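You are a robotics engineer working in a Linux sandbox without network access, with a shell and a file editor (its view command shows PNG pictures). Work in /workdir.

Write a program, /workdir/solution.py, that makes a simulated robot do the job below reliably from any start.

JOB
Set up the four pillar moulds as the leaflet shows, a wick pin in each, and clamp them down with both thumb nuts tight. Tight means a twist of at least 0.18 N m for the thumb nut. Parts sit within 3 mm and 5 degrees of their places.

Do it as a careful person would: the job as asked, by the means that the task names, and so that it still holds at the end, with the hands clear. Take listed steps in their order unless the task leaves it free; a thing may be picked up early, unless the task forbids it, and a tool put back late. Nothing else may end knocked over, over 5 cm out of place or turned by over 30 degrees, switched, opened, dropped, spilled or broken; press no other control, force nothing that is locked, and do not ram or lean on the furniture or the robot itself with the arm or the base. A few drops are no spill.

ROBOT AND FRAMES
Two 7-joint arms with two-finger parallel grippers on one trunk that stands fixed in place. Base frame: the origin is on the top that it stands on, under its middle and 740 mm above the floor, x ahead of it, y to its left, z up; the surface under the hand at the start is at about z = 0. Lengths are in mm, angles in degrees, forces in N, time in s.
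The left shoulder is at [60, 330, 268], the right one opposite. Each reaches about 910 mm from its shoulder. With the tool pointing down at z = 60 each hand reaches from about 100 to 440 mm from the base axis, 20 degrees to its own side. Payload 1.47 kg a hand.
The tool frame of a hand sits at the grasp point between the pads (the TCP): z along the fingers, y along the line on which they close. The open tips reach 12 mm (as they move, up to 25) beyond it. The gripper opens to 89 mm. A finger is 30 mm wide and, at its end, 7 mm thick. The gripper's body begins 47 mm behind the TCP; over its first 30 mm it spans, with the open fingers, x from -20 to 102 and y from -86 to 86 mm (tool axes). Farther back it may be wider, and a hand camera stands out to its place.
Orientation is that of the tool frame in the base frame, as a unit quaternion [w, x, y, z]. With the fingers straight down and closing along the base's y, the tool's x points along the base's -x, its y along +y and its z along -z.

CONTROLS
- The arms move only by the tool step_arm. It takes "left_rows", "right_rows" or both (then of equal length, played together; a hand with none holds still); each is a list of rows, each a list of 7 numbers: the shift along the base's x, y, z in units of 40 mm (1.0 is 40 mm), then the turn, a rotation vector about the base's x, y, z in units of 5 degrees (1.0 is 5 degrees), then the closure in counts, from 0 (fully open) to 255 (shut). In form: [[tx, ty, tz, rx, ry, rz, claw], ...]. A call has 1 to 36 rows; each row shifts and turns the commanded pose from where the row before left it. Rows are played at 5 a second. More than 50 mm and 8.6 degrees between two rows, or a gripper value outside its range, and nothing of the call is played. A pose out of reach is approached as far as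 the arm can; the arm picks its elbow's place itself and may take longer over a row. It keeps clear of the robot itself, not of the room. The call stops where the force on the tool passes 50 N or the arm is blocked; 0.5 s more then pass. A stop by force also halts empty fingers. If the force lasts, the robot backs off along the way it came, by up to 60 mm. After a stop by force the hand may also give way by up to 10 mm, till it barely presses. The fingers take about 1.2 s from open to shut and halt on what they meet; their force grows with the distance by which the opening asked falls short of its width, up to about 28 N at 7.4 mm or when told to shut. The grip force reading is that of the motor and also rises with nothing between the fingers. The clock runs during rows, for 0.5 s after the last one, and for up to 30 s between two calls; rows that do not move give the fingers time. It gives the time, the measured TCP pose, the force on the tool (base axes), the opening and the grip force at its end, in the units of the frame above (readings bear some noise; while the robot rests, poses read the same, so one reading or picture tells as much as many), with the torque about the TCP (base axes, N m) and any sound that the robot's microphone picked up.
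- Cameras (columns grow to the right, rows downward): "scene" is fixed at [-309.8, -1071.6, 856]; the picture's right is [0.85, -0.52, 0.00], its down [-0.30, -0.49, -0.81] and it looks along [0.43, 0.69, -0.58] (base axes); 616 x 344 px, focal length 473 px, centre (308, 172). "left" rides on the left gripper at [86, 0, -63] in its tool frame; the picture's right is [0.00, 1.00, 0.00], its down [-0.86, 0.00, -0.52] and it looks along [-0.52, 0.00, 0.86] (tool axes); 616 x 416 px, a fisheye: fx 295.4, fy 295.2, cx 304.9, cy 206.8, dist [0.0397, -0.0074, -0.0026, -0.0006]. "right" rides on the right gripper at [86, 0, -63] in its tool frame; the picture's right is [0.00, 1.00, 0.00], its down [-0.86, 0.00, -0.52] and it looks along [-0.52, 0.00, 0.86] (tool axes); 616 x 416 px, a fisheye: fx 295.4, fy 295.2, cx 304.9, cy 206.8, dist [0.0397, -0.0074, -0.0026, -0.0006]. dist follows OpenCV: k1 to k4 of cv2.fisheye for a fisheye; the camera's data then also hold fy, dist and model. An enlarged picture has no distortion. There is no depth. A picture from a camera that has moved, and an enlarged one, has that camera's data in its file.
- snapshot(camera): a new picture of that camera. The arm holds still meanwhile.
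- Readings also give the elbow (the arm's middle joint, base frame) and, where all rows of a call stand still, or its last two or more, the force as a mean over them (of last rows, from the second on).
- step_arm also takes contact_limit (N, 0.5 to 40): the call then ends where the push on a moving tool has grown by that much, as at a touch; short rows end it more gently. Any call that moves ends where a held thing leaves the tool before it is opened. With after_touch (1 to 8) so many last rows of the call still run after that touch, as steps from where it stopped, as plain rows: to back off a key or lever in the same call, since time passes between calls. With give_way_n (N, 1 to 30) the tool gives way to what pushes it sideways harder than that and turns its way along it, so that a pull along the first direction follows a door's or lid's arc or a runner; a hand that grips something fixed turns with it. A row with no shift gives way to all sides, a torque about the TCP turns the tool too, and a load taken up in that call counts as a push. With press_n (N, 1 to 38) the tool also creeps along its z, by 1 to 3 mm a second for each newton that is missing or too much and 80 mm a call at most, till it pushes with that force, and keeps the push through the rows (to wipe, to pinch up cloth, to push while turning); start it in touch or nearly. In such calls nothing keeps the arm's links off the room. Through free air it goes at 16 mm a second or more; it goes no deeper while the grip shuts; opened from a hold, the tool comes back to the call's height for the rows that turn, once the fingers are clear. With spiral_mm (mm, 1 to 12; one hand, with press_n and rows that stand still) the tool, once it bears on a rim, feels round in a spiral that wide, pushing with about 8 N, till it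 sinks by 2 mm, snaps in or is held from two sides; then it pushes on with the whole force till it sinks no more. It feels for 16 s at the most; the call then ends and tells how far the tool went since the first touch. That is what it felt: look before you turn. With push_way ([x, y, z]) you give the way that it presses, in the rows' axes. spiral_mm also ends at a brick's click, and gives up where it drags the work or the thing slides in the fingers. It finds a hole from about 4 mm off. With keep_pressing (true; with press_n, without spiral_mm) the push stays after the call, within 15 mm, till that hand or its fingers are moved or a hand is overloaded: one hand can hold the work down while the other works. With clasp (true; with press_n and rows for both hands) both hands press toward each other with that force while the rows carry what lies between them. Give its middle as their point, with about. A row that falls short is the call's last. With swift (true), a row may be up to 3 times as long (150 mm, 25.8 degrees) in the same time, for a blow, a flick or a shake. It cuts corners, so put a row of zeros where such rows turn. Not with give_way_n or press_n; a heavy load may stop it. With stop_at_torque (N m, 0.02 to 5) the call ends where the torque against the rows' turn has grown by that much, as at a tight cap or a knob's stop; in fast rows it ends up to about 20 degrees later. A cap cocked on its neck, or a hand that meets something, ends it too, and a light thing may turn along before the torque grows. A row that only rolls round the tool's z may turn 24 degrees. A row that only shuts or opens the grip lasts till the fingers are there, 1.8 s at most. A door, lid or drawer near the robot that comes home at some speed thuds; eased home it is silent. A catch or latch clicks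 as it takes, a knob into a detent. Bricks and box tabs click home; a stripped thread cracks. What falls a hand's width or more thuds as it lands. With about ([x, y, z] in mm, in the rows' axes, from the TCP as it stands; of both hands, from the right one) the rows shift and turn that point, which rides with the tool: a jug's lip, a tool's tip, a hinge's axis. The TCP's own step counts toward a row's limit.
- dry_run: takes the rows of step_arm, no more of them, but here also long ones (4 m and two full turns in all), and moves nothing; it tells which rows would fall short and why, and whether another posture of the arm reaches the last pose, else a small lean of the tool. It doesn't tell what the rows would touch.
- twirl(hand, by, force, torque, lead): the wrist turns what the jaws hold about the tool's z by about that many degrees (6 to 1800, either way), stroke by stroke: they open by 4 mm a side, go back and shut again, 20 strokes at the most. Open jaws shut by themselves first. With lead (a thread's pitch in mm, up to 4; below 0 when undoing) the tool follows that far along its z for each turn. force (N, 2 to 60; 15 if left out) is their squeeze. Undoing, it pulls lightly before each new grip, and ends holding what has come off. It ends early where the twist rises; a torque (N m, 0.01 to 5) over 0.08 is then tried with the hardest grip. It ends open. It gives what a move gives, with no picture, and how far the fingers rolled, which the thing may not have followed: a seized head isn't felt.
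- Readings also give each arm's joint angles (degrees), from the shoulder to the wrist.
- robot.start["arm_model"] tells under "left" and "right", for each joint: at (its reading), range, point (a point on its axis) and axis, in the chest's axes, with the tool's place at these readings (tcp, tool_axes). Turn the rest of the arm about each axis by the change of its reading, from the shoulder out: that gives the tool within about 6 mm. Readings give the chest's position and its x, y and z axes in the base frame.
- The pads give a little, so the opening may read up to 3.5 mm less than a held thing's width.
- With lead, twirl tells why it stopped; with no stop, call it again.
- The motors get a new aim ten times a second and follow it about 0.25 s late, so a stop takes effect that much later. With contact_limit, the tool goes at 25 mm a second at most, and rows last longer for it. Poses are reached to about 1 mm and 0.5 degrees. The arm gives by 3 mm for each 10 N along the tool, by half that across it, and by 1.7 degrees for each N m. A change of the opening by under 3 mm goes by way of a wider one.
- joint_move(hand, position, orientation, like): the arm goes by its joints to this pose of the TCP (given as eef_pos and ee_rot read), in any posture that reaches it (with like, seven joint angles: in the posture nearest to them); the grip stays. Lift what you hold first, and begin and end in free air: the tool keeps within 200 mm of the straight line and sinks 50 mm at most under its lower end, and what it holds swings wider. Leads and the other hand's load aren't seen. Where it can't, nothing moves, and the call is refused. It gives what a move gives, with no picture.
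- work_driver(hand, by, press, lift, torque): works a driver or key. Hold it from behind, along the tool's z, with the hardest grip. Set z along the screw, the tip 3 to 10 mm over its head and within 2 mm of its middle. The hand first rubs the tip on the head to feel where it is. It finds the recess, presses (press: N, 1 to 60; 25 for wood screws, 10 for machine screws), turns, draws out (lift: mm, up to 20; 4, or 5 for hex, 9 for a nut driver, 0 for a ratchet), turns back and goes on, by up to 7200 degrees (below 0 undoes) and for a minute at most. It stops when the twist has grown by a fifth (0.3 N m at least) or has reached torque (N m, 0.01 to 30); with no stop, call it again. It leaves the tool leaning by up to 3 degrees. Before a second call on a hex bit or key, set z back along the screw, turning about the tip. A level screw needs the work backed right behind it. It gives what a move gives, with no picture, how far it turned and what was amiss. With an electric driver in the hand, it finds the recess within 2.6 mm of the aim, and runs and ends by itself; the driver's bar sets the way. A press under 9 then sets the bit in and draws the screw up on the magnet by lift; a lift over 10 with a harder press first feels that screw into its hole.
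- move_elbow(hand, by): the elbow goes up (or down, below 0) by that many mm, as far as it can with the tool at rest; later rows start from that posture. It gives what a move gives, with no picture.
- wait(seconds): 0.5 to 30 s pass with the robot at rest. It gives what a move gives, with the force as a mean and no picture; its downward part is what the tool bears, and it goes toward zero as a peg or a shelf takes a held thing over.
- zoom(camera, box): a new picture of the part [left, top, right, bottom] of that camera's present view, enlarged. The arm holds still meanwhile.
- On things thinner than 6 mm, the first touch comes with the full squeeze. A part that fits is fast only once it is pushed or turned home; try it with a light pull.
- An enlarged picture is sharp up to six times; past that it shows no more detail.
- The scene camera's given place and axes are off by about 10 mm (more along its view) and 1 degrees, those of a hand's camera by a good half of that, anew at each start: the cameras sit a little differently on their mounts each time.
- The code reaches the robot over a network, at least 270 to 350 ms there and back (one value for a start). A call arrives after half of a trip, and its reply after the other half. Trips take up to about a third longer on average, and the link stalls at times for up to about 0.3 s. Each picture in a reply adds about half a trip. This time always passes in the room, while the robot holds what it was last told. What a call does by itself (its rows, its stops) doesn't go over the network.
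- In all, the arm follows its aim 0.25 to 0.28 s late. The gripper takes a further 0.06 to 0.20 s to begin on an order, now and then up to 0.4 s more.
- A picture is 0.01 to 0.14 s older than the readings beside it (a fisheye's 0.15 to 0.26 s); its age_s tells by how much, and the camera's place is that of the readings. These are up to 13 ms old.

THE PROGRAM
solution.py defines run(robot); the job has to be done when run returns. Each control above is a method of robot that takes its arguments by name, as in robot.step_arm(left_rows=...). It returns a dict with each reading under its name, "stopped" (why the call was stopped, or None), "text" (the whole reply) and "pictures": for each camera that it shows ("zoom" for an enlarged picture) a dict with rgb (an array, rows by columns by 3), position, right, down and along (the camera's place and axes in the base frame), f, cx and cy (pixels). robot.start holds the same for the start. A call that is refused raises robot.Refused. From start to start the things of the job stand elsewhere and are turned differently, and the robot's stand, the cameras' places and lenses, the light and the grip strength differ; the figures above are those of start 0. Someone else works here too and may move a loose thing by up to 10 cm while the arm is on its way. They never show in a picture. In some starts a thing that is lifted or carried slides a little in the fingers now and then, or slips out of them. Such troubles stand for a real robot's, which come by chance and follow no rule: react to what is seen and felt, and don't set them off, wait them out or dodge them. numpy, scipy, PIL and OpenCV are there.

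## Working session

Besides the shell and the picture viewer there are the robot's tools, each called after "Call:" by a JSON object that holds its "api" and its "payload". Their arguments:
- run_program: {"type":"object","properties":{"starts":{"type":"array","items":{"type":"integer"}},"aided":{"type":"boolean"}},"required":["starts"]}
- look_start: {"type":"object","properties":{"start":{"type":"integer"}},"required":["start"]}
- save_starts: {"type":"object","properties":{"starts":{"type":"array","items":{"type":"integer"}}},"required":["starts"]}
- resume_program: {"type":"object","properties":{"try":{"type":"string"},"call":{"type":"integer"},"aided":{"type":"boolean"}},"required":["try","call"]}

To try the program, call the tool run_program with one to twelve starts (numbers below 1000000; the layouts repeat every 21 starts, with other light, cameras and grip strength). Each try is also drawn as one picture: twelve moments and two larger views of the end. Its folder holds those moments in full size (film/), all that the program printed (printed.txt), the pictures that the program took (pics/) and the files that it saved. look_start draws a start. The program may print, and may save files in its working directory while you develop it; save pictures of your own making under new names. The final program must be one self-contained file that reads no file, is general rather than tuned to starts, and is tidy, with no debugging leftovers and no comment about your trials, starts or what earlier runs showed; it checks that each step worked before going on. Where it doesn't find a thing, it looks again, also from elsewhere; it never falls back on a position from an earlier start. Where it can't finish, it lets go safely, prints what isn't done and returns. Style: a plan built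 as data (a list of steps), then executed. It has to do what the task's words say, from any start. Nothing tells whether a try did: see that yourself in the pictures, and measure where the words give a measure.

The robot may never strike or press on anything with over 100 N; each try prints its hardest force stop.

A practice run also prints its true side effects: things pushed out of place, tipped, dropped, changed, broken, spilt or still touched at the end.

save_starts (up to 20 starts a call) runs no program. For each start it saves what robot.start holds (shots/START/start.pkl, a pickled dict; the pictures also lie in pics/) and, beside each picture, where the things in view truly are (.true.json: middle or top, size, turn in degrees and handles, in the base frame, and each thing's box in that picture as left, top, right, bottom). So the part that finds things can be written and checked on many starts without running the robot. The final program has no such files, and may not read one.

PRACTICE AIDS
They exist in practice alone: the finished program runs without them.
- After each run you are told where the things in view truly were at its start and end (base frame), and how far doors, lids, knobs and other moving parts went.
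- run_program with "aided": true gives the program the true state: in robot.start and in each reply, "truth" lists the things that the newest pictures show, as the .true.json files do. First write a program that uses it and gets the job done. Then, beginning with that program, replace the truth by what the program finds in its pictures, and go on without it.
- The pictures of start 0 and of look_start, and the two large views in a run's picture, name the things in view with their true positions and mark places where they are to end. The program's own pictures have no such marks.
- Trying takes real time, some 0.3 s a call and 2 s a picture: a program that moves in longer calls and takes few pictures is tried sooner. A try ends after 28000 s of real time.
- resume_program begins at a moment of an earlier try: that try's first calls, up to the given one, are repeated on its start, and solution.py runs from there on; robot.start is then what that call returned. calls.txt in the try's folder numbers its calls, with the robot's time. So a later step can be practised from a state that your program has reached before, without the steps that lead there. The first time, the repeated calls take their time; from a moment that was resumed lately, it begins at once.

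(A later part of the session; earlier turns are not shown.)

```bash
cd /workdir; cat src/d_vision.py src/e_arm.py
```

```text
# ------------------------------------------------- pictures and edge fitting

CHANNELS = {"red": (0.45, -0.55, -0.55), "yellow": (0.15, 0.15, -1.0), "green": (-0.9, 0.5, -0.25),
            "blue": (-0.75, -0.35, 0.45), "light": (0.33, 0.34, 0.33)}
SHIFT_X, SHIFT_Y, SHIFT_Z, TURN_X, TURN_Y, TURN_Z = np.eye(6)


class Mount:
    """What is learnt about a hand's camera: how it sits (shift and turn), and its arm's offset."""

    def __init__(self):
        self.error = np.zeros(9)


class View:
    """A picture of a hand camera, with its place and the pixels that the fingers hide."""

    def __init__(self, picture, mount, opening=FULL_OPENING):
        self.mount = mount
        self.rgb = picture["rgb"]
        axes = np.column_stack([picture[name] for name in ("right", "down", "along")])
        self.given = Pose(picture["position"], Rotation.from_matrix(axes).as_matrix())
        self.focal = np.array([picture["f"], picture.get("fy", picture["f"])])
        self.centre = np.array([picture["cx"], picture["cy"]])
        self.distortion = picture.get("dist") if picture.get("model") == "fisheye" else None
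        self.opening = opening
        self.open_pixels = self.mask_hand()

    @property
    def eye(self):
        error = self.mount.error
        return (self.given @ Pose(error[:3], turn(error[3:6]))).shifted(error[6:])

    @property
    def tool(self):
        return (self.given @ CAMERA_ON_TOOL.inverse()).shifted(self.mount.error[6:])

    def project(self, points):
        eye = self.eye
        local = (points - eye.at) @ eye.axes
        if self.distortion is None:
            return self.centre + self.focal * local[..., :2] / np.maximum(local[..., 2:], 1e-3)
        radius = np.hypot(local[..., :1], local[..., 1:2]) + 1e-9
        angle = np.arctan2(radius, local[..., 2:])
        bent = angle * np.polyval([*self.distortion[::-1], 1], np.minimum(angle, 1.3) ** 2)
        return self.centre + self.focal * local[..., :2] * bent / radius

    def frame_mask(self):
        rows, columns = self.rgb.shape[:2]
        mask = np.zeros((rows, columns), np.uint8)
        mask[3:-3, 3:-3] = 1
        if self.distortion is not None:
            v, u = np.mgrid[:rows, :columns]
            mask[np.hypot(u - self.centre[0], v - self.centre[1]) > 1.07 * self.focal[0]] = 0
        return mask

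    def mask_hand(self):
        return self.blank(self.frame_mask(), finger_hulls(self.opening) + [PALM_HULL], self.tool)

    def blank(self, mask, hulls, pose, margin=1.2):
        for hull in hulls:
            grown = hull + margin * np.sign(hull - hull.mean(axis=0))
            pixels = np.clip(self.project(pose.apply(grown)), -5000, 5000).astype(np.int32)
            cv2.fillConvexPoly(mask, cv2.convexHull(pixels), 0)
        return mask

    def sample(self, image, pixels, smooth=True):
        flat = np.clip(pixels, -9, 2000).astype(np.float32).reshape(len(pixels), -1, 2)
        values = cv2.remap(image, flat, None, cv2.INTER_LINEAR if smooth else cv2.INTER_NEAREST)
        return values.reshape(pixels.shape[:-1] + image.shape[2:])

    def shows(self, pixels):
        return self.sample(self.open_pixels, pixels, smooth=False) > 0


def hidden_by(blocks, eye, points):
    """Which points lie behind one of the blocks."""
    hidden = np.zeros(len(points), bool)
    ray = eye - points
    for block in blocks:
        below_top = (block.top - points[:, 2]) / np.maximum(ray[:, 2], 1e-3)
        nearest = np.sum((block.at - points)[:, :2] * ray[:, :2], axis=1) / (np.sum(ray[:, :2] ** 2, axis=1) + 1e-9)
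        for share in (np.minimum(nearest, below_top), below_top):
            hidden |= (below_top > 0.005) & (block.beside(points + np.clip(share, 0.005, 1)[:, None] * ray) < 0)
    return hidden


class Scan:
    """The edge strength along short lines across a shape's edges, as one view shows them."""

    def __init__(self, view, shape, pose, reach, blocks=()):
        self.view, eye = view, view.eye
        points, tangents, outward, signs = shape.seen_from(
            pose.inverse().apply(eye.at), np.linalg.norm(eye.at - pose.at) < 0.45 * view.focal[0])
        world = pose.apply(points)
        pixels = view.project(world)
        keep = view.shows(pixels) & ~hidden_by(blocks, eye.at, world) if len(points) else np.zeros(0, bool)
        self.count = int(keep.sum())
        self.share = self.count / max(len(points), 1)
        if self.count < 8:
            self.count = 0
            return
        self.points, world, self.pixels, signs = points[keep], world[keep], pixels[keep], signs[keep]
        along = unit(view.project(world + 0.1 * tangents[keep] @ pose.axes.T) - self.pixels)
        across = along[:, ::-1] * [1, -1]
        out = view.project(world + 0.1 * outward[keep] @ pose.axes.T) - self.pixels
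        self.across = across * np.where(np.sum(across * out, axis=1) < 0, -1, 1)[:, None]
        self.scale = float(np.median(np.linalg.norm(world - eye.at, axis=1)) / view.focal[0])    # mm a pixel
        steps = int(2 * reach / self.scale) + 8
        self.offsets = np.arange(-steps, steps + 1) * 0.5
        lines = self.pixels[:, None] + self.offsets[:, None] * self.across[:, None]
        width = np.clip(0.5 / self.scale, 0.7, 2.5)
        rgb = np.mean([view.sample(view.rgb, lines + side * width * along[:, None]) for side in (-1, 0, 1)], axis=0)
        blur = np.clip(0.35 / self.scale, 1.3, 3.0)
        slope = ndimage.gaussian_filter1d(rgb, blur, axis=1, order=1, mode="nearest") * blur
        if shape.channel == "grey":
            strength = np.sqrt(np.mean(slope ** 2, axis=2))
        else:
            slope = slope @ CHANNELS[shape.channel]
            strength = np.where(signs[:, None] == 0, np.abs(slope), np.maximum(-signs[:, None] * slope, 0))
        self.strength = strength / (0.012 * (rgb.mean(axis=(1, 2))[:, None] + 40)) * view.shows(lines)

    def misfit(self, pose, found):
        """Distances (mm) from the shape's edges at this pose to the found ones."""
        moved = self.view.project(pose.apply(self.points)) - self.pixels
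        return (np.sum(moved * self.across, axis=1) - found) * self.scale

    def gradient(self, pose, freedoms):
        return np.column_stack([self.misfit(pose.nudged(0.1 * freedom), 0) / 0.1 for freedom in freedoms])

    def votes(self, shifts, coarseness):
        """Summed support for each row of edge shifts (mm)."""
        support = self.strength / (self.strength + 2.5)
        support = ndimage.maximum_filter1d(support, 1 + 2 * int(coarseness / self.scale), axis=1)
        column = np.rint(2 * shifts / self.scale).astype(int) + len(self.offsets) // 2
        return support[np.arange(self.count), np.clip(column, 0, len(self.offsets) - 1)].sum(axis=1)

    def peaks(self, spread):
        """Offset (pixels) and weight of the clearest edge near each point."""
        middle = self.strength[:, 1:-1]
        is_peak = (middle >= self.strength[:, :-2]) & (middle > self.strength[:, 2:])
        nearness = np.exp(-0.5 * (self.offsets[1:-1] / max(spread / self.scale, 1.2)) ** 2)
        best = np.argmax(is_peak * np.sqrt(middle) * nearness, axis=1) + 1
        left, top, right = (self.strength[np.arange(self.count), best + k] for k in (-1, 0, 1))
        found = self.offsets[best] + 0.25 * np.clip((right - left) / np.maximum(2 * top - left - right, 1e-6), -1, 1)
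        return found, np.clip(top - 0.7, 0, 1) * is_peak[np.arange(self.count), best - 1]


@dataclass
class Fit:
    pose: Pose
    quality: float = 0.0     # share of the edges in view that were found where they belong
    points: int = 0
    scans: tuple = ()


def fit(shape, pose, views, freedoms, spans, blocks=(), guesses=1):
    """Move a shape till its edges lie on those in the views.

    `freedoms` are the ways in which it may move (rows for Pose.nudged) and `spans` how far it
    is searched along each; a span of 0 leaves that freedom to the final, local adjustment.
    With several `guesses`, that many rough matches and the given pose are followed up.
    """
    freedoms, spans = np.array(freedoms, float), np.array(spans, float)
    size = np.abs(shape.samples[:, 0]).max()
    lever = np.linalg.norm(freedoms[:, :3], axis=1) + np.radians(np.linalg.norm(freedoms[:, 3:], axis=1)) * size

    def scans_at(reach):
        return [scan for scan in (Scan(view, shape, pose, reach, blocks) for view in views) if scan.count]

    if (spans * lever).max() > 0.6:
        scans = scans_at(np.linalg.norm(spans * lever))
        if not scans:
            return Fit(pose)
        cells = 8 if np.count_nonzero(spans) < 4 else 4
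        grid = np.stack(np.meshgrid(*[np.linspace(-span, span, 2 * cells + 1 if span else 1) for span in spans]), -1)
        grid = grid.reshape(-1, len(spans))
        coarseness = (spans * lever).max() / cells
        votes = sum(scan.votes(grid @ scan.gradient(pose, freedoms).T, coarseness) for scan in scans)
        votes = votes - 1e-3 * np.abs(grid).sum(axis=1)
        fits = [fit(shape, pose, views, freedoms, spans * 0, blocks)] if guesses > 1 else []
        for _ in range(guesses):
            best = grid[np.argmax(votes)]
            votes[np.all(np.abs(grid - best) <= 0.3 * spans, axis=1)] = 0
            fits.append(fit(shape, pose.nudged(best @ freedoms), views, freedoms, spans * 0.25, blocks))
        return max(fits, key=lambda found: found.quality - 0.01 * np.linalg.norm(found.pose.at - pose.at))
    for spread in (0.7, 0.5, 0.35, 0.25):
        scans = scans_at(1.5)
        if not scans:
            return Fit(pose)
        found = [scan.peaks(spread) for scan in scans]
        gradient = np.vstack([scan.gradient(pose, freedoms) for scan in scans])
        gap = np.concatenate([offset * scan.scale for scan, (offset, _) in zip(scans, found)])
        blur = np.concatenate([np.full(scan.count, max(spread, 0.6 * scan.scale)) for scan in scans])
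        clarity = np.concatenate([weight for _, weight in found])
        change = np.zeros(len(freedoms))
        for _ in range(4):
            weight = clarity / (blur ** 2 + (gap - gradient @ change) ** 2) ** 2 * blur ** 2
            change = np.linalg.solve(gradient.T * weight @ gradient + 0.3 * np.diag(lever ** 2), gradient.T * weight @ gap)
        pose = pose.nudged(change @ freedoms)
    close = np.abs(gap - gradient @ change) < np.maximum(0.5, 1.7 * blur)
    return Fit(pose, float(np.mean(clarity * close)), len(gap), scans)


def calibrate(mounts, sightings):
    """Adjust the camera mounts and the places of upright parts together.

    `sightings` pairs each part with the scans in which it was found.
    """
    rows = [(index, scan, *scan.peaks(max(0.5, 1.2 * scan.scale)))
            for index, (_, scans) in enumerate(sightings) for scan in scans]
    prior = np.tile([4, 4, 8, 0.6, 0.6, 0.6, 0.5, 0.5, 0.5], len(mounts))
    starts = [part.pose for part, _ in sightings]

    def unpack(values):
        for mount, error in zip(mounts, values[:len(prior)].reshape(-1, 9)):
            mount.error = error.copy()
        return [start.shifted([*shift, 0]) for start, shift in zip(starts, values[len(prior):].reshape(-1, 2))]

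    def misfit(values):
        poses = unpack(values)
        gaps = [scan.misfit(poses[index], found) * clarity / (0.25 + 0.4 * scan.scale)
                for index, scan, found, clarity in rows]
        gaps = np.concatenate(gaps)
        return np.concatenate([0.3 * np.sign(gaps) * np.sqrt(np.log1p(gaps ** 2)), values[:len(prior)] / prior,
                               values[len(prior):] / 20])

    first = np.concatenate([mount.error for mount in mounts] + [np.zeros(2 * len(sightings))])
    solution = least_squares(lambda step: misfit(first + step - 1), np.ones(len(first)), diff_step=1e-3, max_nfev=8)
    for (part, _), pose in zip(sightings, unpack(first + solution.x - 1)):
        part.pose = pose


# ------------------------------------------------------------------ the arms

SIDES = ("left", "right")
SHOULDER = {"left": np.array([60.0, 330, 268]), "right": np.array([60.0, -330, 268])}
JOINT_SIGNS = {"left": np.array([-1, 1, -1, 1, -1, 1, -1]), "right": np.ones(7)}
JOINT_RANGES = np.array([[-175, 175], [-116, 118], [-175, 175], [-3, 181], [-175, 175], [-95, 178], [-175, 175]])
ROBOT_BLOCKS = [Block(np.zeros(3), 52, 48), Block(np.array([5.0, 0, 0]), 12, 125, (38, 18)),     # mast and columns
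                *(Block(at, radius, top) for at in SHOULDER.values() for radius, top in ((64, 16), (48, 330)))]
UPPER_ARM, FOREARM, WRIST = np.array([52.5, 0, 293]), np.array([-77.5, 0, 342.5]), np.array([-76, 0, 246.8])
CLAW_STEP = 0.349        # mm of opening for each count of closure


class Trouble(Exception):
    """A step did not go as it should have."""


class Stuck(Exception):
    """The job cannot go on."""


def tool_pose(at, yaw, tilt=0.0):
    """The tool pointing down; at yaw 0 its camera is on the robot's side, and a tilt lifts the camera."""
    return Pose(at, turn_z(yaw) @ turn_y(tilt) @ POINTING_DOWN)


def posture(side, pose):
    """The easiest elbow-up joint angles for a tool pose and their strain, or None."""
    def about(axis, angles):
        return Rotation.from_rotvec(np.outer(angles, np.eye(3)[axis])).as_matrix()

    def dot(a, b):
        return np.sum(a * b, axis=1, keepdims=True)

    def frame(first, second):
        return np.stack([first, second, np.cross(first, second)], axis=2)

    roll = np.radians(np.tile(np.arange(-168, 169, 3.0), 2))
    branch = np.repeat([1, -1], len(roll) // 2)[:, None]
    hand = pose.axes @ np.diag([-1, -1, 1]) @ about(2, -roll)
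    wrist = pose.at - hand @ WRIST - SHOULDER[side]
    bend = (dot(wrist, wrist)[:, 0] - UPPER_ARM @ UPPER_ARM - FOREARM @ FOREARM) \
        / (2 * np.linalg.norm(UPPER_ARM) * np.linalg.norm(FOREARM))
    elbow = np.arccos(np.clip(bend, -1, 1)) + np.arctan2(*UPPER_ARM[::2]) - np.arctan2(*FOREARM[::2])
    forearm = about(1, elbow)
    line, own_line = unit(wrist), unit(UPPER_ARM + forearm @ FOREARM)
    own_side = forearm[:, :, 2] - dot(forearm[:, :, 2], own_line) * own_line
    pitch_axis = hand[:, :, 1] - dot(hand[:, :, 1], line) * line
    swing = -dot(forearm[:, :, 2], own_line) * dot(hand[:, :, 1], line) \
        / np.sqrt(dot(own_side, own_side) * dot(pitch_axis, pitch_axis) + 1e-12)
    sideways = np.clip(swing, -1, 1) * unit(pitch_axis) \
        + branch * np.sqrt(np.clip(1 - swing ** 2, 0, 1)) * np.cross(line, unit(pitch_axis))
    upper = frame(line, sideways) @ frame(own_line, unit(own_side)).transpose(0, 2, 1)
    rest = (upper @ forearm).transpose(0, 2, 1) @ hand
    way = np.where(upper[:, 2, 0] > 0, -1, 1)
    joints = np.degrees(np.column_stack([
        np.arctan2(way * upper[:, 1, 2], way * upper[:, 0, 2]), way * np.arccos(np.clip(upper[:, 2, 2], -1, 1)),
        np.arctan2(way * upper[:, 2, 1], -way * upper[:, 2, 0]), elbow,
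        np.arctan2(-rest[:, 0, 1], rest[:, 1, 1]), np.arctan2(-rest[:, 2, 0], rest[:, 2, 2]), roll]))
    usable = (np.abs(bend) < 0.995) & (np.abs(swing[:, 0]) <= 1) & ((upper @ UPPER_ARM)[:, 2] > 60) \
        & np.all((joints > JOINT_RANGES[:, 0] + 2) & (joints < JOINT_RANGES[:, 1] - 2), axis=1)
    if not usable.any():
        return None
    size = np.abs(joints[usable])
    strain = size[:, 2] + size[:, 4] + 3 * np.maximum(size[:, 3] - 170, 0) + 2 * np.maximum(45 - size[:, 3], 0) \
        + np.maximum(size[:, 6] - 150, 0)
    return joints[usable][np.argmin(strain)] * JOINT_SIGNS[side], float(strain.min())


class Link:
    """The way to the robot; it keeps the newest readings."""

    def __init__(self, robot):
        self.robot, self.readings = robot, robot.start

    def call(self, control, **arguments):
        reply = getattr(self.robot, control)(**arguments)
        if "left_eef_pos" in reply:
            self.readings = reply
        return reply


class Arm:
    """One arm with its gripper and camera.  Poses are in the frame that the cameras agree on."""

    def __init__(self, link, side):
        self.link, self.side = link, side
        self.mount = Mount()
        self.claw = 0.0
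        self.biases = []
        self.lens = link.readings["pictures"][side]
        self.view_of(self.lens)

    def reading(self, name):
        return np.array(self.link.readings[f"{self.side}_{name}"], float)

    @property
    def bias(self):
        return np.mean(self.biases, axis=0) + self.mount.error[6:]

    @property
    def pose(self):
        axes = Rotation.from_quat(np.roll(self.reading("ee_rot"), -1)).as_matrix()
        return Pose(self.reading("eef_pos") + self.bias, axes)

    @property
    def opening(self):
        return float(self.reading("grip_width"))

    def view_of(self, picture):
        view = View(picture, self.mount, self.opening)
        self.biases.append(view.tool.at - self.mount.error[6:] - self.reading("eef_pos"))
        return view

    def snapshot(self):
        return self.view_of(self.link.call("snapshot", camera=self.side)["pictures"][self.side])

    def zoom(self, points):
        """An enlarged picture that takes in these points."""
        camera = (self.pose @ CAMERA_ON_TOOL).shifted(-self.mount.error[6:])
        whole = View({**self.lens, "position": camera.at, **dict(zip(("right", "down", "along"), camera.axes.T))},
                     self.mount)
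        limit = np.array(whole.rgb.shape[1::-1])
        pixels = np.clip(whole.project(points), 0, limit)
        half = np.clip(np.ptp(pixels, axis=0).max() / 2 + 6, 50, limit[1] / 2)
        middle = np.clip((pixels.min(axis=0) + pixels.max(axis=0)) / 2, half, limit - half)
        box = [int(value) for value in (*(middle - half), *(middle + half))]
        return self.view_of(self.link.call("zoom", camera=self.side, box=box)["pictures"]["zoom"])

    def rows_along(self, poses, stride=42.0, swing=8.0):
        """Rows for step_arm that lead from the present pose through these poses."""
        poses = [self.pose, *poses]
        moves = np.array([[*(b.at - a.at), *turn_between(a.axes, b.axes)] for a, b in zip(poses, poses[1:])])
        lengths = np.maximum(np.linalg.norm(moves[:, :3], axis=1) / stride, np.linalg.norm(moves[:, 3:], axis=1) / swing)
        rows = []
        for move, count in zip(moves, np.maximum(np.ceil(lengths), 1).astype(int)):
            rows += [[*(move[:3] / count / 40), *(move[3:] / count / 5), self.claw]] * count
        return [[float(value) for value in row] for row in rows]

    def play(self, rows, **options):
        """Play rows; tells why they were stopped, if they were."""
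        for first in range(0, len(rows), 36):
            reply = self.link.call("step_arm", **{f"{self.side}_rows": rows[first:first + 36]}, **options)
            if reply["stopped"]:
                log("stopped", reply["stopped"], reply.get("sound"), quiet="contact_limit" in options)
                return reply["stopped"]
        return None

    def still(self, count=1, **options):
        return self.play([[0, 0, 0, 0, 0, 0, self.claw]] * count, **options)

    def move(self, *poses, stride=42.0, swing=8.0):
        """Go through free air."""
        stopped = self.play(self.rows_along(poses, stride, swing))
        if stopped or np.linalg.norm(self.pose.at - poses[-1].at) > 8:
            log("short", self.pose.at, poses[-1].at, self.reading("joint angles"), self.link.readings["text"][-200:].replace("\n", " "))
            raise Trouble(f"the {self.side} arm did not get through ({stopped})")

    def feel(self, pose, limit, stride=4.0):
        """Go toward a pose till the tool meets something; tells whether it did."""
        return self.play(self.rows_along([pose], stride, 2.0), contact_limit=limit) is not None

    def settle(self, pose, within=0.35):
        """Take out what the last move fell short by."""
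        for gain in (1.0, 0.7, 0.7):
            now = self.pose
            change = np.concatenate([pose.at - now.at, turn_between(now.axes, pose.axes)])
            if np.linalg.norm(change * [1, 1, 0.4, 1.2, 1.2, 1.2]) < within:
                return
            self.move(now.nudged(gain * change))

    def reaches(self, poses):
        """Whether the arm could go through these poses."""
        rows = self.rows_along(poses, 1000.0, 90.0)
        reply = self.link.call("dry_run", **{f"{self.side}_rows": rows})
        log("dry", len(rows), reply["text"][:300], quiet="fall short" not in reply["text"])
        return "fall short" not in reply["text"]

    def jump(self, pose):
        """Go by the joints into the easiest posture for a pose in free air; tells whether it could."""
        best = posture(self.side, pose)
        if best is None:
            return False
        try:
            reply = self.link.call("joint_move", hand=self.side, position=(pose.at - self.bias).tolist(),
                                   orientation=np.roll(Rotation.from_matrix(pose.axes).as_quat(), 1).tolist(),
                                   like=best[0].tolist())
        except self.link.robot.Refused:
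            return False
        if reply["stopped"]:
            raise Trouble(f"the {self.side} arm did not get through ({reply['stopped']})")
        return True

    def twirl(self, degrees, **options):
        """Screw what lies between the fingers in or out; tells why that stopped early, if it did."""
        reply = self.link.call("twirl", hand=self.side, by=float(degrees), lead=float(np.sign(degrees) * PITCH), **options)
        log("twirl", degrees, reply.get("fingers rolled"), reply["stopped"], reply.get("heard"), self.pose.at, self.opening, reply["time"])
        self.aim_fingers(max(self.opening, 42))
        return reply["stopped"]

    def aim_fingers(self, opening):
        """The opening that the next rows ask for."""
        self.claw = float(np.clip((FULL_OPENING - opening) / CLAW_STEP, 0, 255))

    def set_fingers(self, opening):
        self.aim_fingers(opening)
        self.still()
```

```bash
cd /workdir; cat src/f_survey.py src/g_scene.py
```

```text
# ------------------------------------------------------------ finding things

HUES = {"red": (2, 12), "yellow": (48, 13), "green": (135, 30), "blue": (224, 14)}     # middle and half width
CELL = 2.0
MAP_X, MAP_Y = np.arange(-120, 781, CELL), np.arange(-720, 721, CELL)
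MAP = np.stack(np.broadcast_arrays(MAP_X[None], MAP_Y[:, None], 0.0), -1)
SIGHT = 420.0        # how far to the side a camera still sees well
SURE = 0.55          # the quality of a fit that can be believed


def from_above(view, image, z, stride=1):
    """A view's image drawn onto the level z of the map, and where it is seen well."""
    grid = MAP[::stride, ::stride] + UP * z
    near = np.hypot(*(grid - view.eye.at).T[:2]).T < SIGHT
    pixels = np.full((*near.shape, 2), -9.0)
    pixels[near] = view.project(grid[near])
    return view.sample(image, pixels), view.shows(pixels)


def grey_shares(view):
    """Each pixel's shares of red, green and blue, with the colour cast of the light taken out."""
    rgb = np.float32(view.rgb) + 3
    shares = rgb / rgb.mean(axis=2, keepdims=True)
    greyish = (np.ptp(shares, axis=2) < 0.35) & (rgb[..., 1] > 70)
    return shares / np.median(shares[greyish], axis=0) if greyish.any() else shares


def tint(view, colour):
    """How clearly each pixel has this colour, from 0 to 1."""
    hue, saturation, _ = cv2.split(cv2.cvtColor(grey_shares(view), cv2.COLOR_RGB2HSV))
    middle, width = HUES[colour]
    return np.clip((saturation - 0.15) / 0.2, 0, 1) * np.clip((width - np.abs(wrap(hue - middle))) / 6 + 1, 0, 1)


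def edge_field(views, z, channel):
    """The edges that the views agree on at level z, as complex numbers.

    Their angle is that of the gradient; for the grey channel it is doubled, so that the sign drops out.
    """
    total, count = 0, 0.7
    for view in views:
        value, seen = from_above(view, tint(view, channel) if channel in HUES else np.float32(view.rgb).mean(axis=2), z)
        slope = cv2.Sobel(value, -1, 1, 0) + 1j * cv2.Sobel(value, -1, 0, 1)
        size = np.abs(slope) + 1e-6
        edge = slope / (size + (1.2 if channel in HUES else cv2.blur(value, (9, 9)) / 4 + 10))
        seen = ndimage.binary_erosion(seen)
        total = total + seen * (edge * slope / size if channel == "grey" else edge)
        count = count + seen
    return total / count


def match(edges, shape, half, yaw, blur):
    """How well a circle (half = radius) or a rectangle (half = two half sides) fits at each cell.

    Of a rectangle's long sides, the one that fits less well counts.
    """
    reach = int((np.linalg.norm(half) + 3 * blur) / CELL) + 2
    local = np.stack(np.meshgrid(*[np.arange(-reach, reach + 1) * CELL] * 2), -1) @ turn_z(yaw)[:2, :2]
    gap = np.linalg.norm(local, axis=2) - half[0] if len(half) == 1 else outside(*(np.abs(local) - half).T).T
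    normal = np.gradient(gap, axis=1) + 1j * np.gradient(gap, axis=0)
    normal = normal / (np.abs(normal) + 1e-6)
    weight = np.exp(-0.5 * (gap / blur) ** 2)
    kernel = (normal ** 2 if shape.channel == "grey" else -shape.sign * normal) * weight / weight.sum()
    sides = [kernel * (local[..., 1] * sign > 0) for sign in (-1, 1)] if len(half) == 2 and half[1] < half[0] else [kernel]
    return np.min([sum(cv2.filter2D(np.float32(take(edges)), -1, np.float32(take(side)), borderType=cv2.BORDER_CONSTANT)
                       for take in (np.real, np.imag)) for side in sides], axis=0)


def best_places(edges, shape, half, count, blur=1.6, yaws=(0,)):
    """The poses on the table at which an outline fits best."""
    score, best_yaw = np.full(edges.shape, -1, np.float32), np.zeros(edges.shape)
    for yaw in yaws:
        fitness = match(edges, shape, np.array(half), yaw, blur)
        best_yaw[fitness > score] = yaw
        score = np.maximum(score, fitness)
    keep_off = np.maximum(np.array(half * 2) * 1.3 if len(half) == 1 else np.array(half) * 0.15, 14) / CELL
    places = []
    for _ in range(count):
        row, column = np.unravel_index(np.argmax(score), score.shape)
        places.append(Pose(MAP[row, column], turn_z(best_yaw[row, column])))
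        cv2.ellipse(score, ((int(column), int(row)), tuple(2 * keep_off), best_yaw[row, column]), -1, -1)
    return places


def nearest_views(views, pose, count=5):
    """The views that show a place best."""
    at = pose.at[None] + UP * 10
    showing = [view for view in views if view.shows(view.project(at))[0] and apart(view.eye.at, pose.at) < SIGHT]
    return sorted(showing, key=lambda view: np.linalg.norm(view.eye.at - pose.at) / view.focal[0])[:count]


def ways(pose, *names):
    """Freedoms for a fit: shifts along a pose's own axes (x, y, z) and turns about them (X, Y, Z)."""
    return [np.roll([*pose.axes[:, "xyz".index(name.lower())], 0, 0, 0], 3 * name.isupper()) for name in names]


def has_spokes(views, place, colour):
    """Whether the ring at a place is a cap: its three spokes make the brightness swing round it."""
    angle = np.radians(np.arange(0, 360, 5))
    circle = place.at + np.column_stack([np.cos(angle), np.sin(angle), 0 * angle]) * (RING_RADIUS[colour] + 0.5) / 2 + UP * 14
    swings = []
    for view in nearest_views(views, place, 3):
        level = np.log(view.sample(view.rgb, view.project(circle)) + 15.0)
        swings.append(np.abs(np.exp(3j * np.outer([1, 2], angle)) @ level).sum(axis=0).max() / len(angle))
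    return np.median(swings or [0]) > 0.11


def is_black(views, place):
    """Whether the thing at a place is without colour, as a nut is."""
    points = place.at + np.array([[8, 0, 18], [-8, 0, 18], [0, 8, 18], [0, -8, 18]])
    colours = [view.sample(view.rgb, view.project(points)).mean(axis=0) for view in nearest_views(views, place, 3)]
    return bool(colours) and np.median([np.ptp(rgb) / (rgb.max() + 25) for rgb in colours]) < 0.24


def guesses(part, views, free):
    """Poses that a part may stand in, on the cells that are `free`, with the freedoms and spans to try them by."""
    shape, flat = part.shape, [SHIFT_X, SHIFT_Y]
    if part.kind == "plate":
        places = best_places(edge_field(views, 14, "light") * free, shape, PLATE_HALF, 4, 3, range(0, 180, 3))
        return [(place @ Pose(0 * UP, turn_z(flip)), ways(place, *"xyZ"), [14, 5, 2]) for place in places for flip in (0, 180)]
    if part.kind == "bar":
        places = best_places(edge_field(views, 22, "grey") * free, shape, BAR_HALF, 5, 2.5, range(0, 180, 2))
        return [(place @ Pose(UP * (rest + 7), turn([roll, 0, 0])) @ Pose(-7 * UP), ways(place, *"xyZzY"), [12, 5, 1.5, 0, 0])
                for place in places for rest in (0, 7, 14) for roll in (0, 90)]
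    level, radius, count = {"tube": (90, part.radius - 1.3, 4), "pin": (3, DISC_RADIUS, 24),
                            "nut": (14, NUT_RADIUS, 10)}.get(part.kind, (14, part.radius, 3))
    places = best_places(edge_field(views, level, shape.channel) * free, shape, (radius,), count)
    if part.kind in RINGS:
        places = [place for place in places if has_spokes(views, place, part.colour) == (part.kind == "cap")]
    return [(place, flat, [6, 6]) for place in places if part.kind != "nut" or is_black(views, place)]


def locate(parts, views, others=(), free=True):
    """Find these parts in the views, clear of the `others`; returns those that were not found."""
    blocks = [block for other in others for block in other.blocks()]
    free = free & np.all([block.beside(MAP) > 2 for block in blocks] + [np.ones(MAP.shape[:2], bool)], axis=0)
    fits = []
    for name, part in {str(part): part for part in parts}.items():
        for pose, freedoms, spans in guesses(part, views, free):
            fits.append((name, fit(part.shape, pose, nearest_views(views, pose), freedoms, spans, blocks)))
    missing, taken = list(parts), list(others)
    for name, found in sorted(fits, key=lambda item: -item[1].quality):
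        part = next((part for part in missing if str(part) == name), None)
        if part and found.quality > SURE - 0.1 * (part.kind in RINGS) and not any(other.overlaps(found.pose) for other in taken):
            part.pose = found.pose
            log("found", part, found.pose.at, found.pose.lean, found.quality)
            missing.remove(part)
            taken.append(part)
    return missing


def learn_mounts(mounts, views, rings, passes):
    """Calibrate the cameras on coloured parts; each pass has a span to search and the least quality that counts."""
    for span, least in passes:
        sightings = []
        for part in rings:
            fits = [fit(part.shape, part.pose, [view], [SHIFT_X, SHIFT_Y], [span, span])
                    for view in nearest_views(views, part.pose, len(views))]
            sightings.append((part, [found.scans[0] for found in fits if found.quality > least
                                     and found.scans[0].share > 0.8 and found.scans[0].scale < 1.9]))
        calibrate(mounts, [(part, scans) for part, scans in sightings if len(scans) > 1])
    for view in views:
        view.open_pixels = view.mask_hand()


def rough_rings(views):
    """Places of the feet and caps, as far as they show before the cameras are calibrated."""
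    return [Part("cap" if has_spokes(views, place, colour) else "foot", colour, place) for colour in COLOURS
            for place in best_places(edge_field(views, 12, colour), shape_of("cap", colour), (RING_RADIUS[colour],), 2, 4)]


def find_leaflet(views):
    """The pose of the middle of the leaflet's lower edge."""
    edges = edge_field(views, 0, "grey") * (MAP[..., 0] > 250)
    places = best_places(edges, LEAFLET_SHAPE, (0.1, LEAFLET_HALF), 30, 2, range(-40, 41, 2))
    fits = [fit(LEAFLET_SHAPE, place, nearest_views(views, place, 6), ways(place, *"xyZ"), [4, 30, 1]) for place in places]
    return max(fits, key=lambda found: found.quality - 3e-4 * abs(found.pose.at[1])).pose


def clear_of_leaflet(leaflet, points):
    """How far places on the table are from the leaflet's stand and the wall behind it."""
    back, along, _ = np.moveaxis(leaflet.inverse().apply(points), -1, 0)
    return np.minimum(outside(-back, np.abs(along) - LEAFLET_HALF), leaflet.at[0] + LEAFLET_DEPTH - points[..., 0])


def bare_table(view, shaded):
    """The pixels that show nothing but table: its colour, and no edge but for soft shadows where it is `shaded`."""
    level = cv2.GaussianBlur(np.log(np.float32(view.rgb) + 25), (0, 0), 1.0)
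    slope = np.hypot(cv2.Sobel(level, -1, 1, 0), cv2.Sobel(level, -1, 0, 1)).max(axis=2)
    colourful = np.ptp(cv2.blur(grey_shares(view), (3, 3)), axis=2) > 0.3
    smooth = view.open_pixels * ((slope < np.where(shaded, 0.5, 0.2)) & ~colourful)
    smooth = cv2.morphologyEx(smooth, cv2.MORPH_OPEN, np.ones((3, 3)))
    _, labels, stats, _ = cv2.connectedComponentsWithStats(smooth, connectivity=4)
    return np.uint8(smooth & (stats[:, cv2.CC_STAT_AREA] > 6000)[labels])


class Clutter:
    """The room that other things may take up: all that no camera has seen past onto the bare table."""

    STRIDE, LEVEL, LEVELS = 2, 12.0, 26

    def __init__(self, views, parts, leaflet):
        pictures = []          # 1 for bare table, 2 for what is known and 0 for anything else
        for view in views:
            rest = view.blank(np.ones_like(view.open_pixels), [LEAFLET_SHAPE.samples[:, 0]], leaflet, 4)
            lit = np.ones_like(rest)
            for part in parts:
                view.blank(rest, part.hulls(), part.pose, 5)
                view.blank(lit, [hull * [1, 1, 0] for hull in part.hulls()], part.pose, 30)
            pictures.append(np.uint8(np.where(rest, bare_table(view, lit == 0), 2)))
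        self.map = MAP[::self.STRIDE, ::self.STRIDE]
        self.solid = np.zeros((self.LEVELS + 3, *self.map.shape[:2]), bool)
        standing = (self.map[..., 0] > 0) & np.all([block.beside(self.map) > 22 for block in ROBOT_BLOCKS], axis=0)
        for level in range(self.LEVELS):
            drawn = [from_above(view, picture, level * self.LEVEL, self.STRIDE) for view, picture in zip(views, pictures)]
            blocked, bare, known = (sum(np.int8(shown & (image == value)) for image, shown in drawn) for value in range(3))
            standing = standing & (bare < np.clip((bare + blocked) / 3, 1, 2)) & ((blocked > 0) | (known == 0))
            self.solid[level] = standing = standing if level else ndimage.binary_opening(standing, np.ones((3, 3)))
        self.forget([])

    def forget(self, parts):
        """Clear the cells on which these parts stand."""
        for block in (block for part in parts for block in part.blocks()):
            self.solid[:, block.beside(self.map) < 8] = False
        self.distances = ndimage.distance_transform_edt(~self.solid, (self.LEVEL, *[CELL * self.STRIDE] * 2))

    def distance(self, points):
        cells = (points - self.map[0, 0]) / [CELL * self.STRIDE, CELL * self.STRIDE, self.LEVEL]
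        return ndimage.map_coordinates(self.distances, cells.T[::-1], order=1, mode="nearest")
# ------------------------------------------------------ room, routes and grasps

TILTS = (0, -10, 10, -20, 20, -30, 30, -40, 40, -50, 50)
LEAST_ROOM = 3.0


class Scene:
    """Where everything is."""

    def __init__(self):
        self.parts = []
        self.leaflet = self.clutter = None

    def of_kind(self, kind):
        return [part for part in self.parts if part.kind == kind]

    @property
    def plate(self):
        return self.of_kind("plate")[0]

    def floor(self, point):
        """The level of the table or the plate at a point."""
        return self.plate.height if self.plate.blocks()[0].beside(point) < 12 else 0.0

    def blocks(self, without=()):
        return [block for part in self.parts if part not in without for block in part.blocks()]

    def room(self, points, blocks):
        """The least distance from these points to anything that they could meet, the table left out."""
        low, high = points.min(axis=0), points.max(axis=0)
        middle, span = (low + high) / 2, np.linalg.norm((high - low)[:2]) / 2
        gaps = [block.distance(points).min() for block in [*blocks, *ROBOT_BLOCKS]
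                if block.top > low[2] - 1 and block.beside(middle) < span + 30]
        if self.leaflet:
            back, along, up = self.leaflet.inverse().apply(points).T
            sine, cosine = np.sin(np.radians(LEAFLET_LEAN)), np.cos(np.radians(LEAFLET_LEAN))
            gaps += [outside(up * sine - back * cosine, np.abs(along) - LEAFLET_HALF, up - LEAFLET_LENGTH * cosine).min() - 3,
                     self.leaflet.at[0] + LEAFLET_DEPTH - high[0], self.clutter.distance(points).min()]
        return float(min([30, *gaps]))


def arm_room(side, points):
    """How far these points of a hand stay outside the margins that the arms keep from their columns."""
    return min((np.hypot(*(points - at)[:, :2].T) - np.where((name != side) & (points[:, 2] > 150), 125, 80)).min()
               for name, at in SHOULDER.items())


def tool_yaw(pose):
    return heading(pose.axes[:, 1]) - 90


def spin(side, pose):
    """The tool's yaw against its arm's direction; the wrist cannot turn through 0."""
    return (tool_yaw(pose) - heading(pose.at - SHOULDER[side])) % 360


def arc(side, start, goal, height, pull):
    """Poses that go up, swing about the arm's base, drawn in by `pull`, and come down."""
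    ends = np.array([(apart(pose.at, SHOULDER[side]), heading(pose.at - SHOULDER[side]), spin(side, pose),
                      max(pose.at[2], height)) for pose in (start, goal)])
    leans = [turn_z(-tool_yaw(pose)) @ pose.axes for pose in (start, goal)]
    lean = turn_between(*leans)
    outward, around, twist, rise = ends[1] - ends[0]
    length = np.linalg.norm([abs(outward) + 3.2 * abs(pull), np.radians(around) * ends[:, 0].max(), rise])
    count = int(max(length / 36, np.hypot(around + twist, np.linalg.norm(lean)) / 7)) + 3
    poses = []
    for share in np.interp(np.arange(count + 1), [0, 1, count - 1, count], [0, 0.5 / (count - 1), 1 - 0.5 / (count - 1), 1]):
        radius, direction, own, z = ends[0] + share * (ends[1] - ends[0])
        at = SHOULDER[side] * [1, 1, 0] + turn_z(direction) @ [radius - pull * np.sin(np.pi * share), 0, z]
        poses.append(Pose(at, turn_z(direction + own) @ turn(share * lean) @ leans[0]))
    return poses + [goal]


def routes(scene, side, start, goal, body, without=()):
    """Ways from one pose to another on which the hand and its load (`body`) touch nothing, the shortest first."""
    blocks = scene.blocks(without)
    lowest = STUD_TOP + 12 - min(pose.apply(body)[:, 2].min() - pose.at[2] for pose in (start, goal))
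    at_ends = min(12, *(scene.room(pose.apply(body), blocks) - 1 for pose in (start, goal)))
    for height, pull in ((0, 0), (0, 70), (0, -70), (290, 0), (290, 70), (360, 0), (290, 150), (360, 100), (360, -100), (420, 60)):
        poses = arc(side, start, goal, max(height, lowest), pull)
        if all(posture(side, pose) for pose in poses[::2]) \
                and all(arm_room(side, pose.apply(body)) > -8 for pose in poses) \
                and all(scene.room(pose.apply(body), blocks) >= at_ends for pose in poses):
            yield poses


def open_width(part, play):
    return min(FULL_OPENING, round(part.width + 2 * play))


def grip_pose(part, frame, tips, tilt):
    """The tool with its pads about a frame's z and their lowest corner at the height `tips` in it."""
    tool = tool_pose(UP * tips, 0, tilt)
    along, (sine, cosine) = tool.axes[:, 2], np.abs(tool.axes[2, ::2])
    ahead = min(part.height / 3, 12) * sine
    if sine and part.kind != "bar":              # a low part is held near that corner
        ahead = max(ahead, 15 * cosine - part.height / 6 * cosine / sine)
    return frame @ tool.shifted(UP * 15 * sine - along * (tip_reach(part.width) + 0.4) + ahead * unit(along * [1, 1, 0]))


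def grips(part, tilt, floor=0.0):
    """Tool poses in which the fingers would hold a part as it now lies on a `floor`, at this tilt to its axis."""
    pose = part.pose
    if part.kind == "bar":
        tips = GRIP_Z["bar"] - part.height / 2 if part.upright else 1.0
        return [grip_pose(part, Pose(part.middle, turn_z(pose.yaw + flip)), tips, tilt) for flip in (0, 180)]
    if part.upright or pose.lean > 160:
        at, tips = (pose.at, GRIP_Z[part.kind]) if part.upright else (part.flipped(pose).at, 2.0)
        return [grip_pose(part, Pose(at, turn_z(yaw)), tips, tilt) for yaw in range(0, 360, 10)
                if part.upright or abs(tilt) == 40]
    poses, pads = [], np.concatenate(finger_hulls(part.width)[:2])
    for end in (pose, part.flipped(pose)) if part.kind == "tube" else (pose,):
        axis = end.axes[:, 2]
        level = unit(np.cross(UP, axis)) * np.sign(tilt or 1)
        frame = Pose(end.at, np.column_stack([np.cross(level, axis), level, axis]))
        raised = unit(UP - axis * axis[2])       # across the axis, away from the table
        for tips in (14, 26, 38, 50) if part.kind == "pin" else (min(GRIP_Z[part.kind], 50),):
            tool = grip_pose(part, frame, tips, -tilt)
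            tool = tool.shifted(raised * max(floor + 1.3 - tool.apply(pads)[:, 2].min(), 0) / raised[2])
            if ((tool.apply(pads) - end.at) @ raised).min() < -3:
                poses.append(tool)
    return poses


def setting_down(part, hold, seat):
    """Tool poses that bring a part, held like this, to a seat; it may be turned there as far as it is alike all round."""
    yaws = (0, 180) if part.kind == "bar" else range(0, 360, 10)
    return [Pose(seat.at, turn_z(yaw) @ seat.axes) @ hold.inverse() for yaw in yaws]


def rated(scene, part, side, tools, play, at):
    """Those of the tool poses that have room and reach, each with its cost; the part is at `at` meanwhile."""
    blocks = [block for block in scene.blocks([part]) if not block.is_under(at)]
    hands = [hand_points(open_width(part, gap), 5) for gap in (0, play)]
    options = []
    for tool in tools:
        if not 8 < spin(side, tool) < 352:
            continue
        shut, spread = (tool.apply(points) for points in hands)
        margin = min(arm_room(side, spread + UP * rise) for rise in (0, 110))
        room = min(scene.room(points, blocks) for points in (shut, spread)) if margin > -6 and shut[:, 2].min() > 1 else 0
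        postures = [posture(side, tool.shifted(UP * rise)) for rise in (0, 160)] if room >= LEAST_ROOM else [None]
        if all(postures):
            strain = max(strain for _, strain in postures)
            options.append((tool, max(20 - room, 0) ** 2 / 8 + max(12 - margin, 0) + 0.06 * strain + 0.4 * max(strain - 90, 0)))
    return options


@dataclass
class Grasp:
    part: Part
    side: str
    pick: Pose           # the tool where it takes the part
    drop: Pose           # and where it lets go, if that is settled
    cost: float

    def is_like(self, other):
        return self.side == other.side and np.linalg.norm(turn_between(self.pick.axes, other.pick.axes)) < 25


def grasps(scene, part, seat, tilts, busy):
    """Ways to take a part and, if a seat is given, to bring it there; the best first.  `busy` is the side now at work."""
    found = []
    for tilt in tilts:
        if found and min(grasp.cost for grasp in found) < 0.8 * abs(tilt) - 3:
            continue
        for side in SIDES:
            picks = rated(scene, part, side, grips(part, tilt, scene.floor(part.middle)), 7, part.pose.at)
            drops = [(None, 0)]
            if picks and seat:
                hold = picks[0][0].inverse() @ Pose(part.pose.at, turn_z(part.pose.yaw if part.kind == "bar" else 0))
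                drops = rated(scene, part, side, setting_down(part, hold, seat), 5, seat.at)
            for pick, pick_cost in picks if drops else ():
                costs = [cost + (0.015 * abs(spin(side, drop) - spin(side, pick)) if drop else 0) for drop, cost in drops]
                total = pick_cost + min(costs) + 0.8 * max(abs(tilt), 180 - pick.lean) + 3 * (side != busy)
                found.append(Grasp(part, side, pick, drops[np.argmin(costs)][0], total))
    distinct = []
    for grasp in sorted(found, key=lambda grasp: grasp.cost):
        if not any(grasp.is_like(other) for other in distinct):
            distinct.append(grasp)
    return distinct


def free_spots(scene, part, near):
    """Places on the table with room all round for a part, the best first."""
    spots = MAP[::15, ::15].reshape(-1, 3)
    spots = spots[(spots[:, 0] > 150) & (np.abs(spots[:, 1]) < 420)]
    blocks = scene.blocks([part]) + ROBOT_BLOCKS
    room = np.min([*(block.beside(spots) for block in blocks), scene.clutter.distance(spots),
                   clear_of_leaflet(scene.leaflet, spots), scene.leaflet.at[0] + 60 - spots[:, 0]], axis=0)
    merit = np.minimum(room, 110) - 0.06 * np.linalg.norm(spots - near * [1, 1, 0], axis=1)
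    return [spots[index] for index in np.argsort(-merit) if room[index] > part.radius + 25]
```

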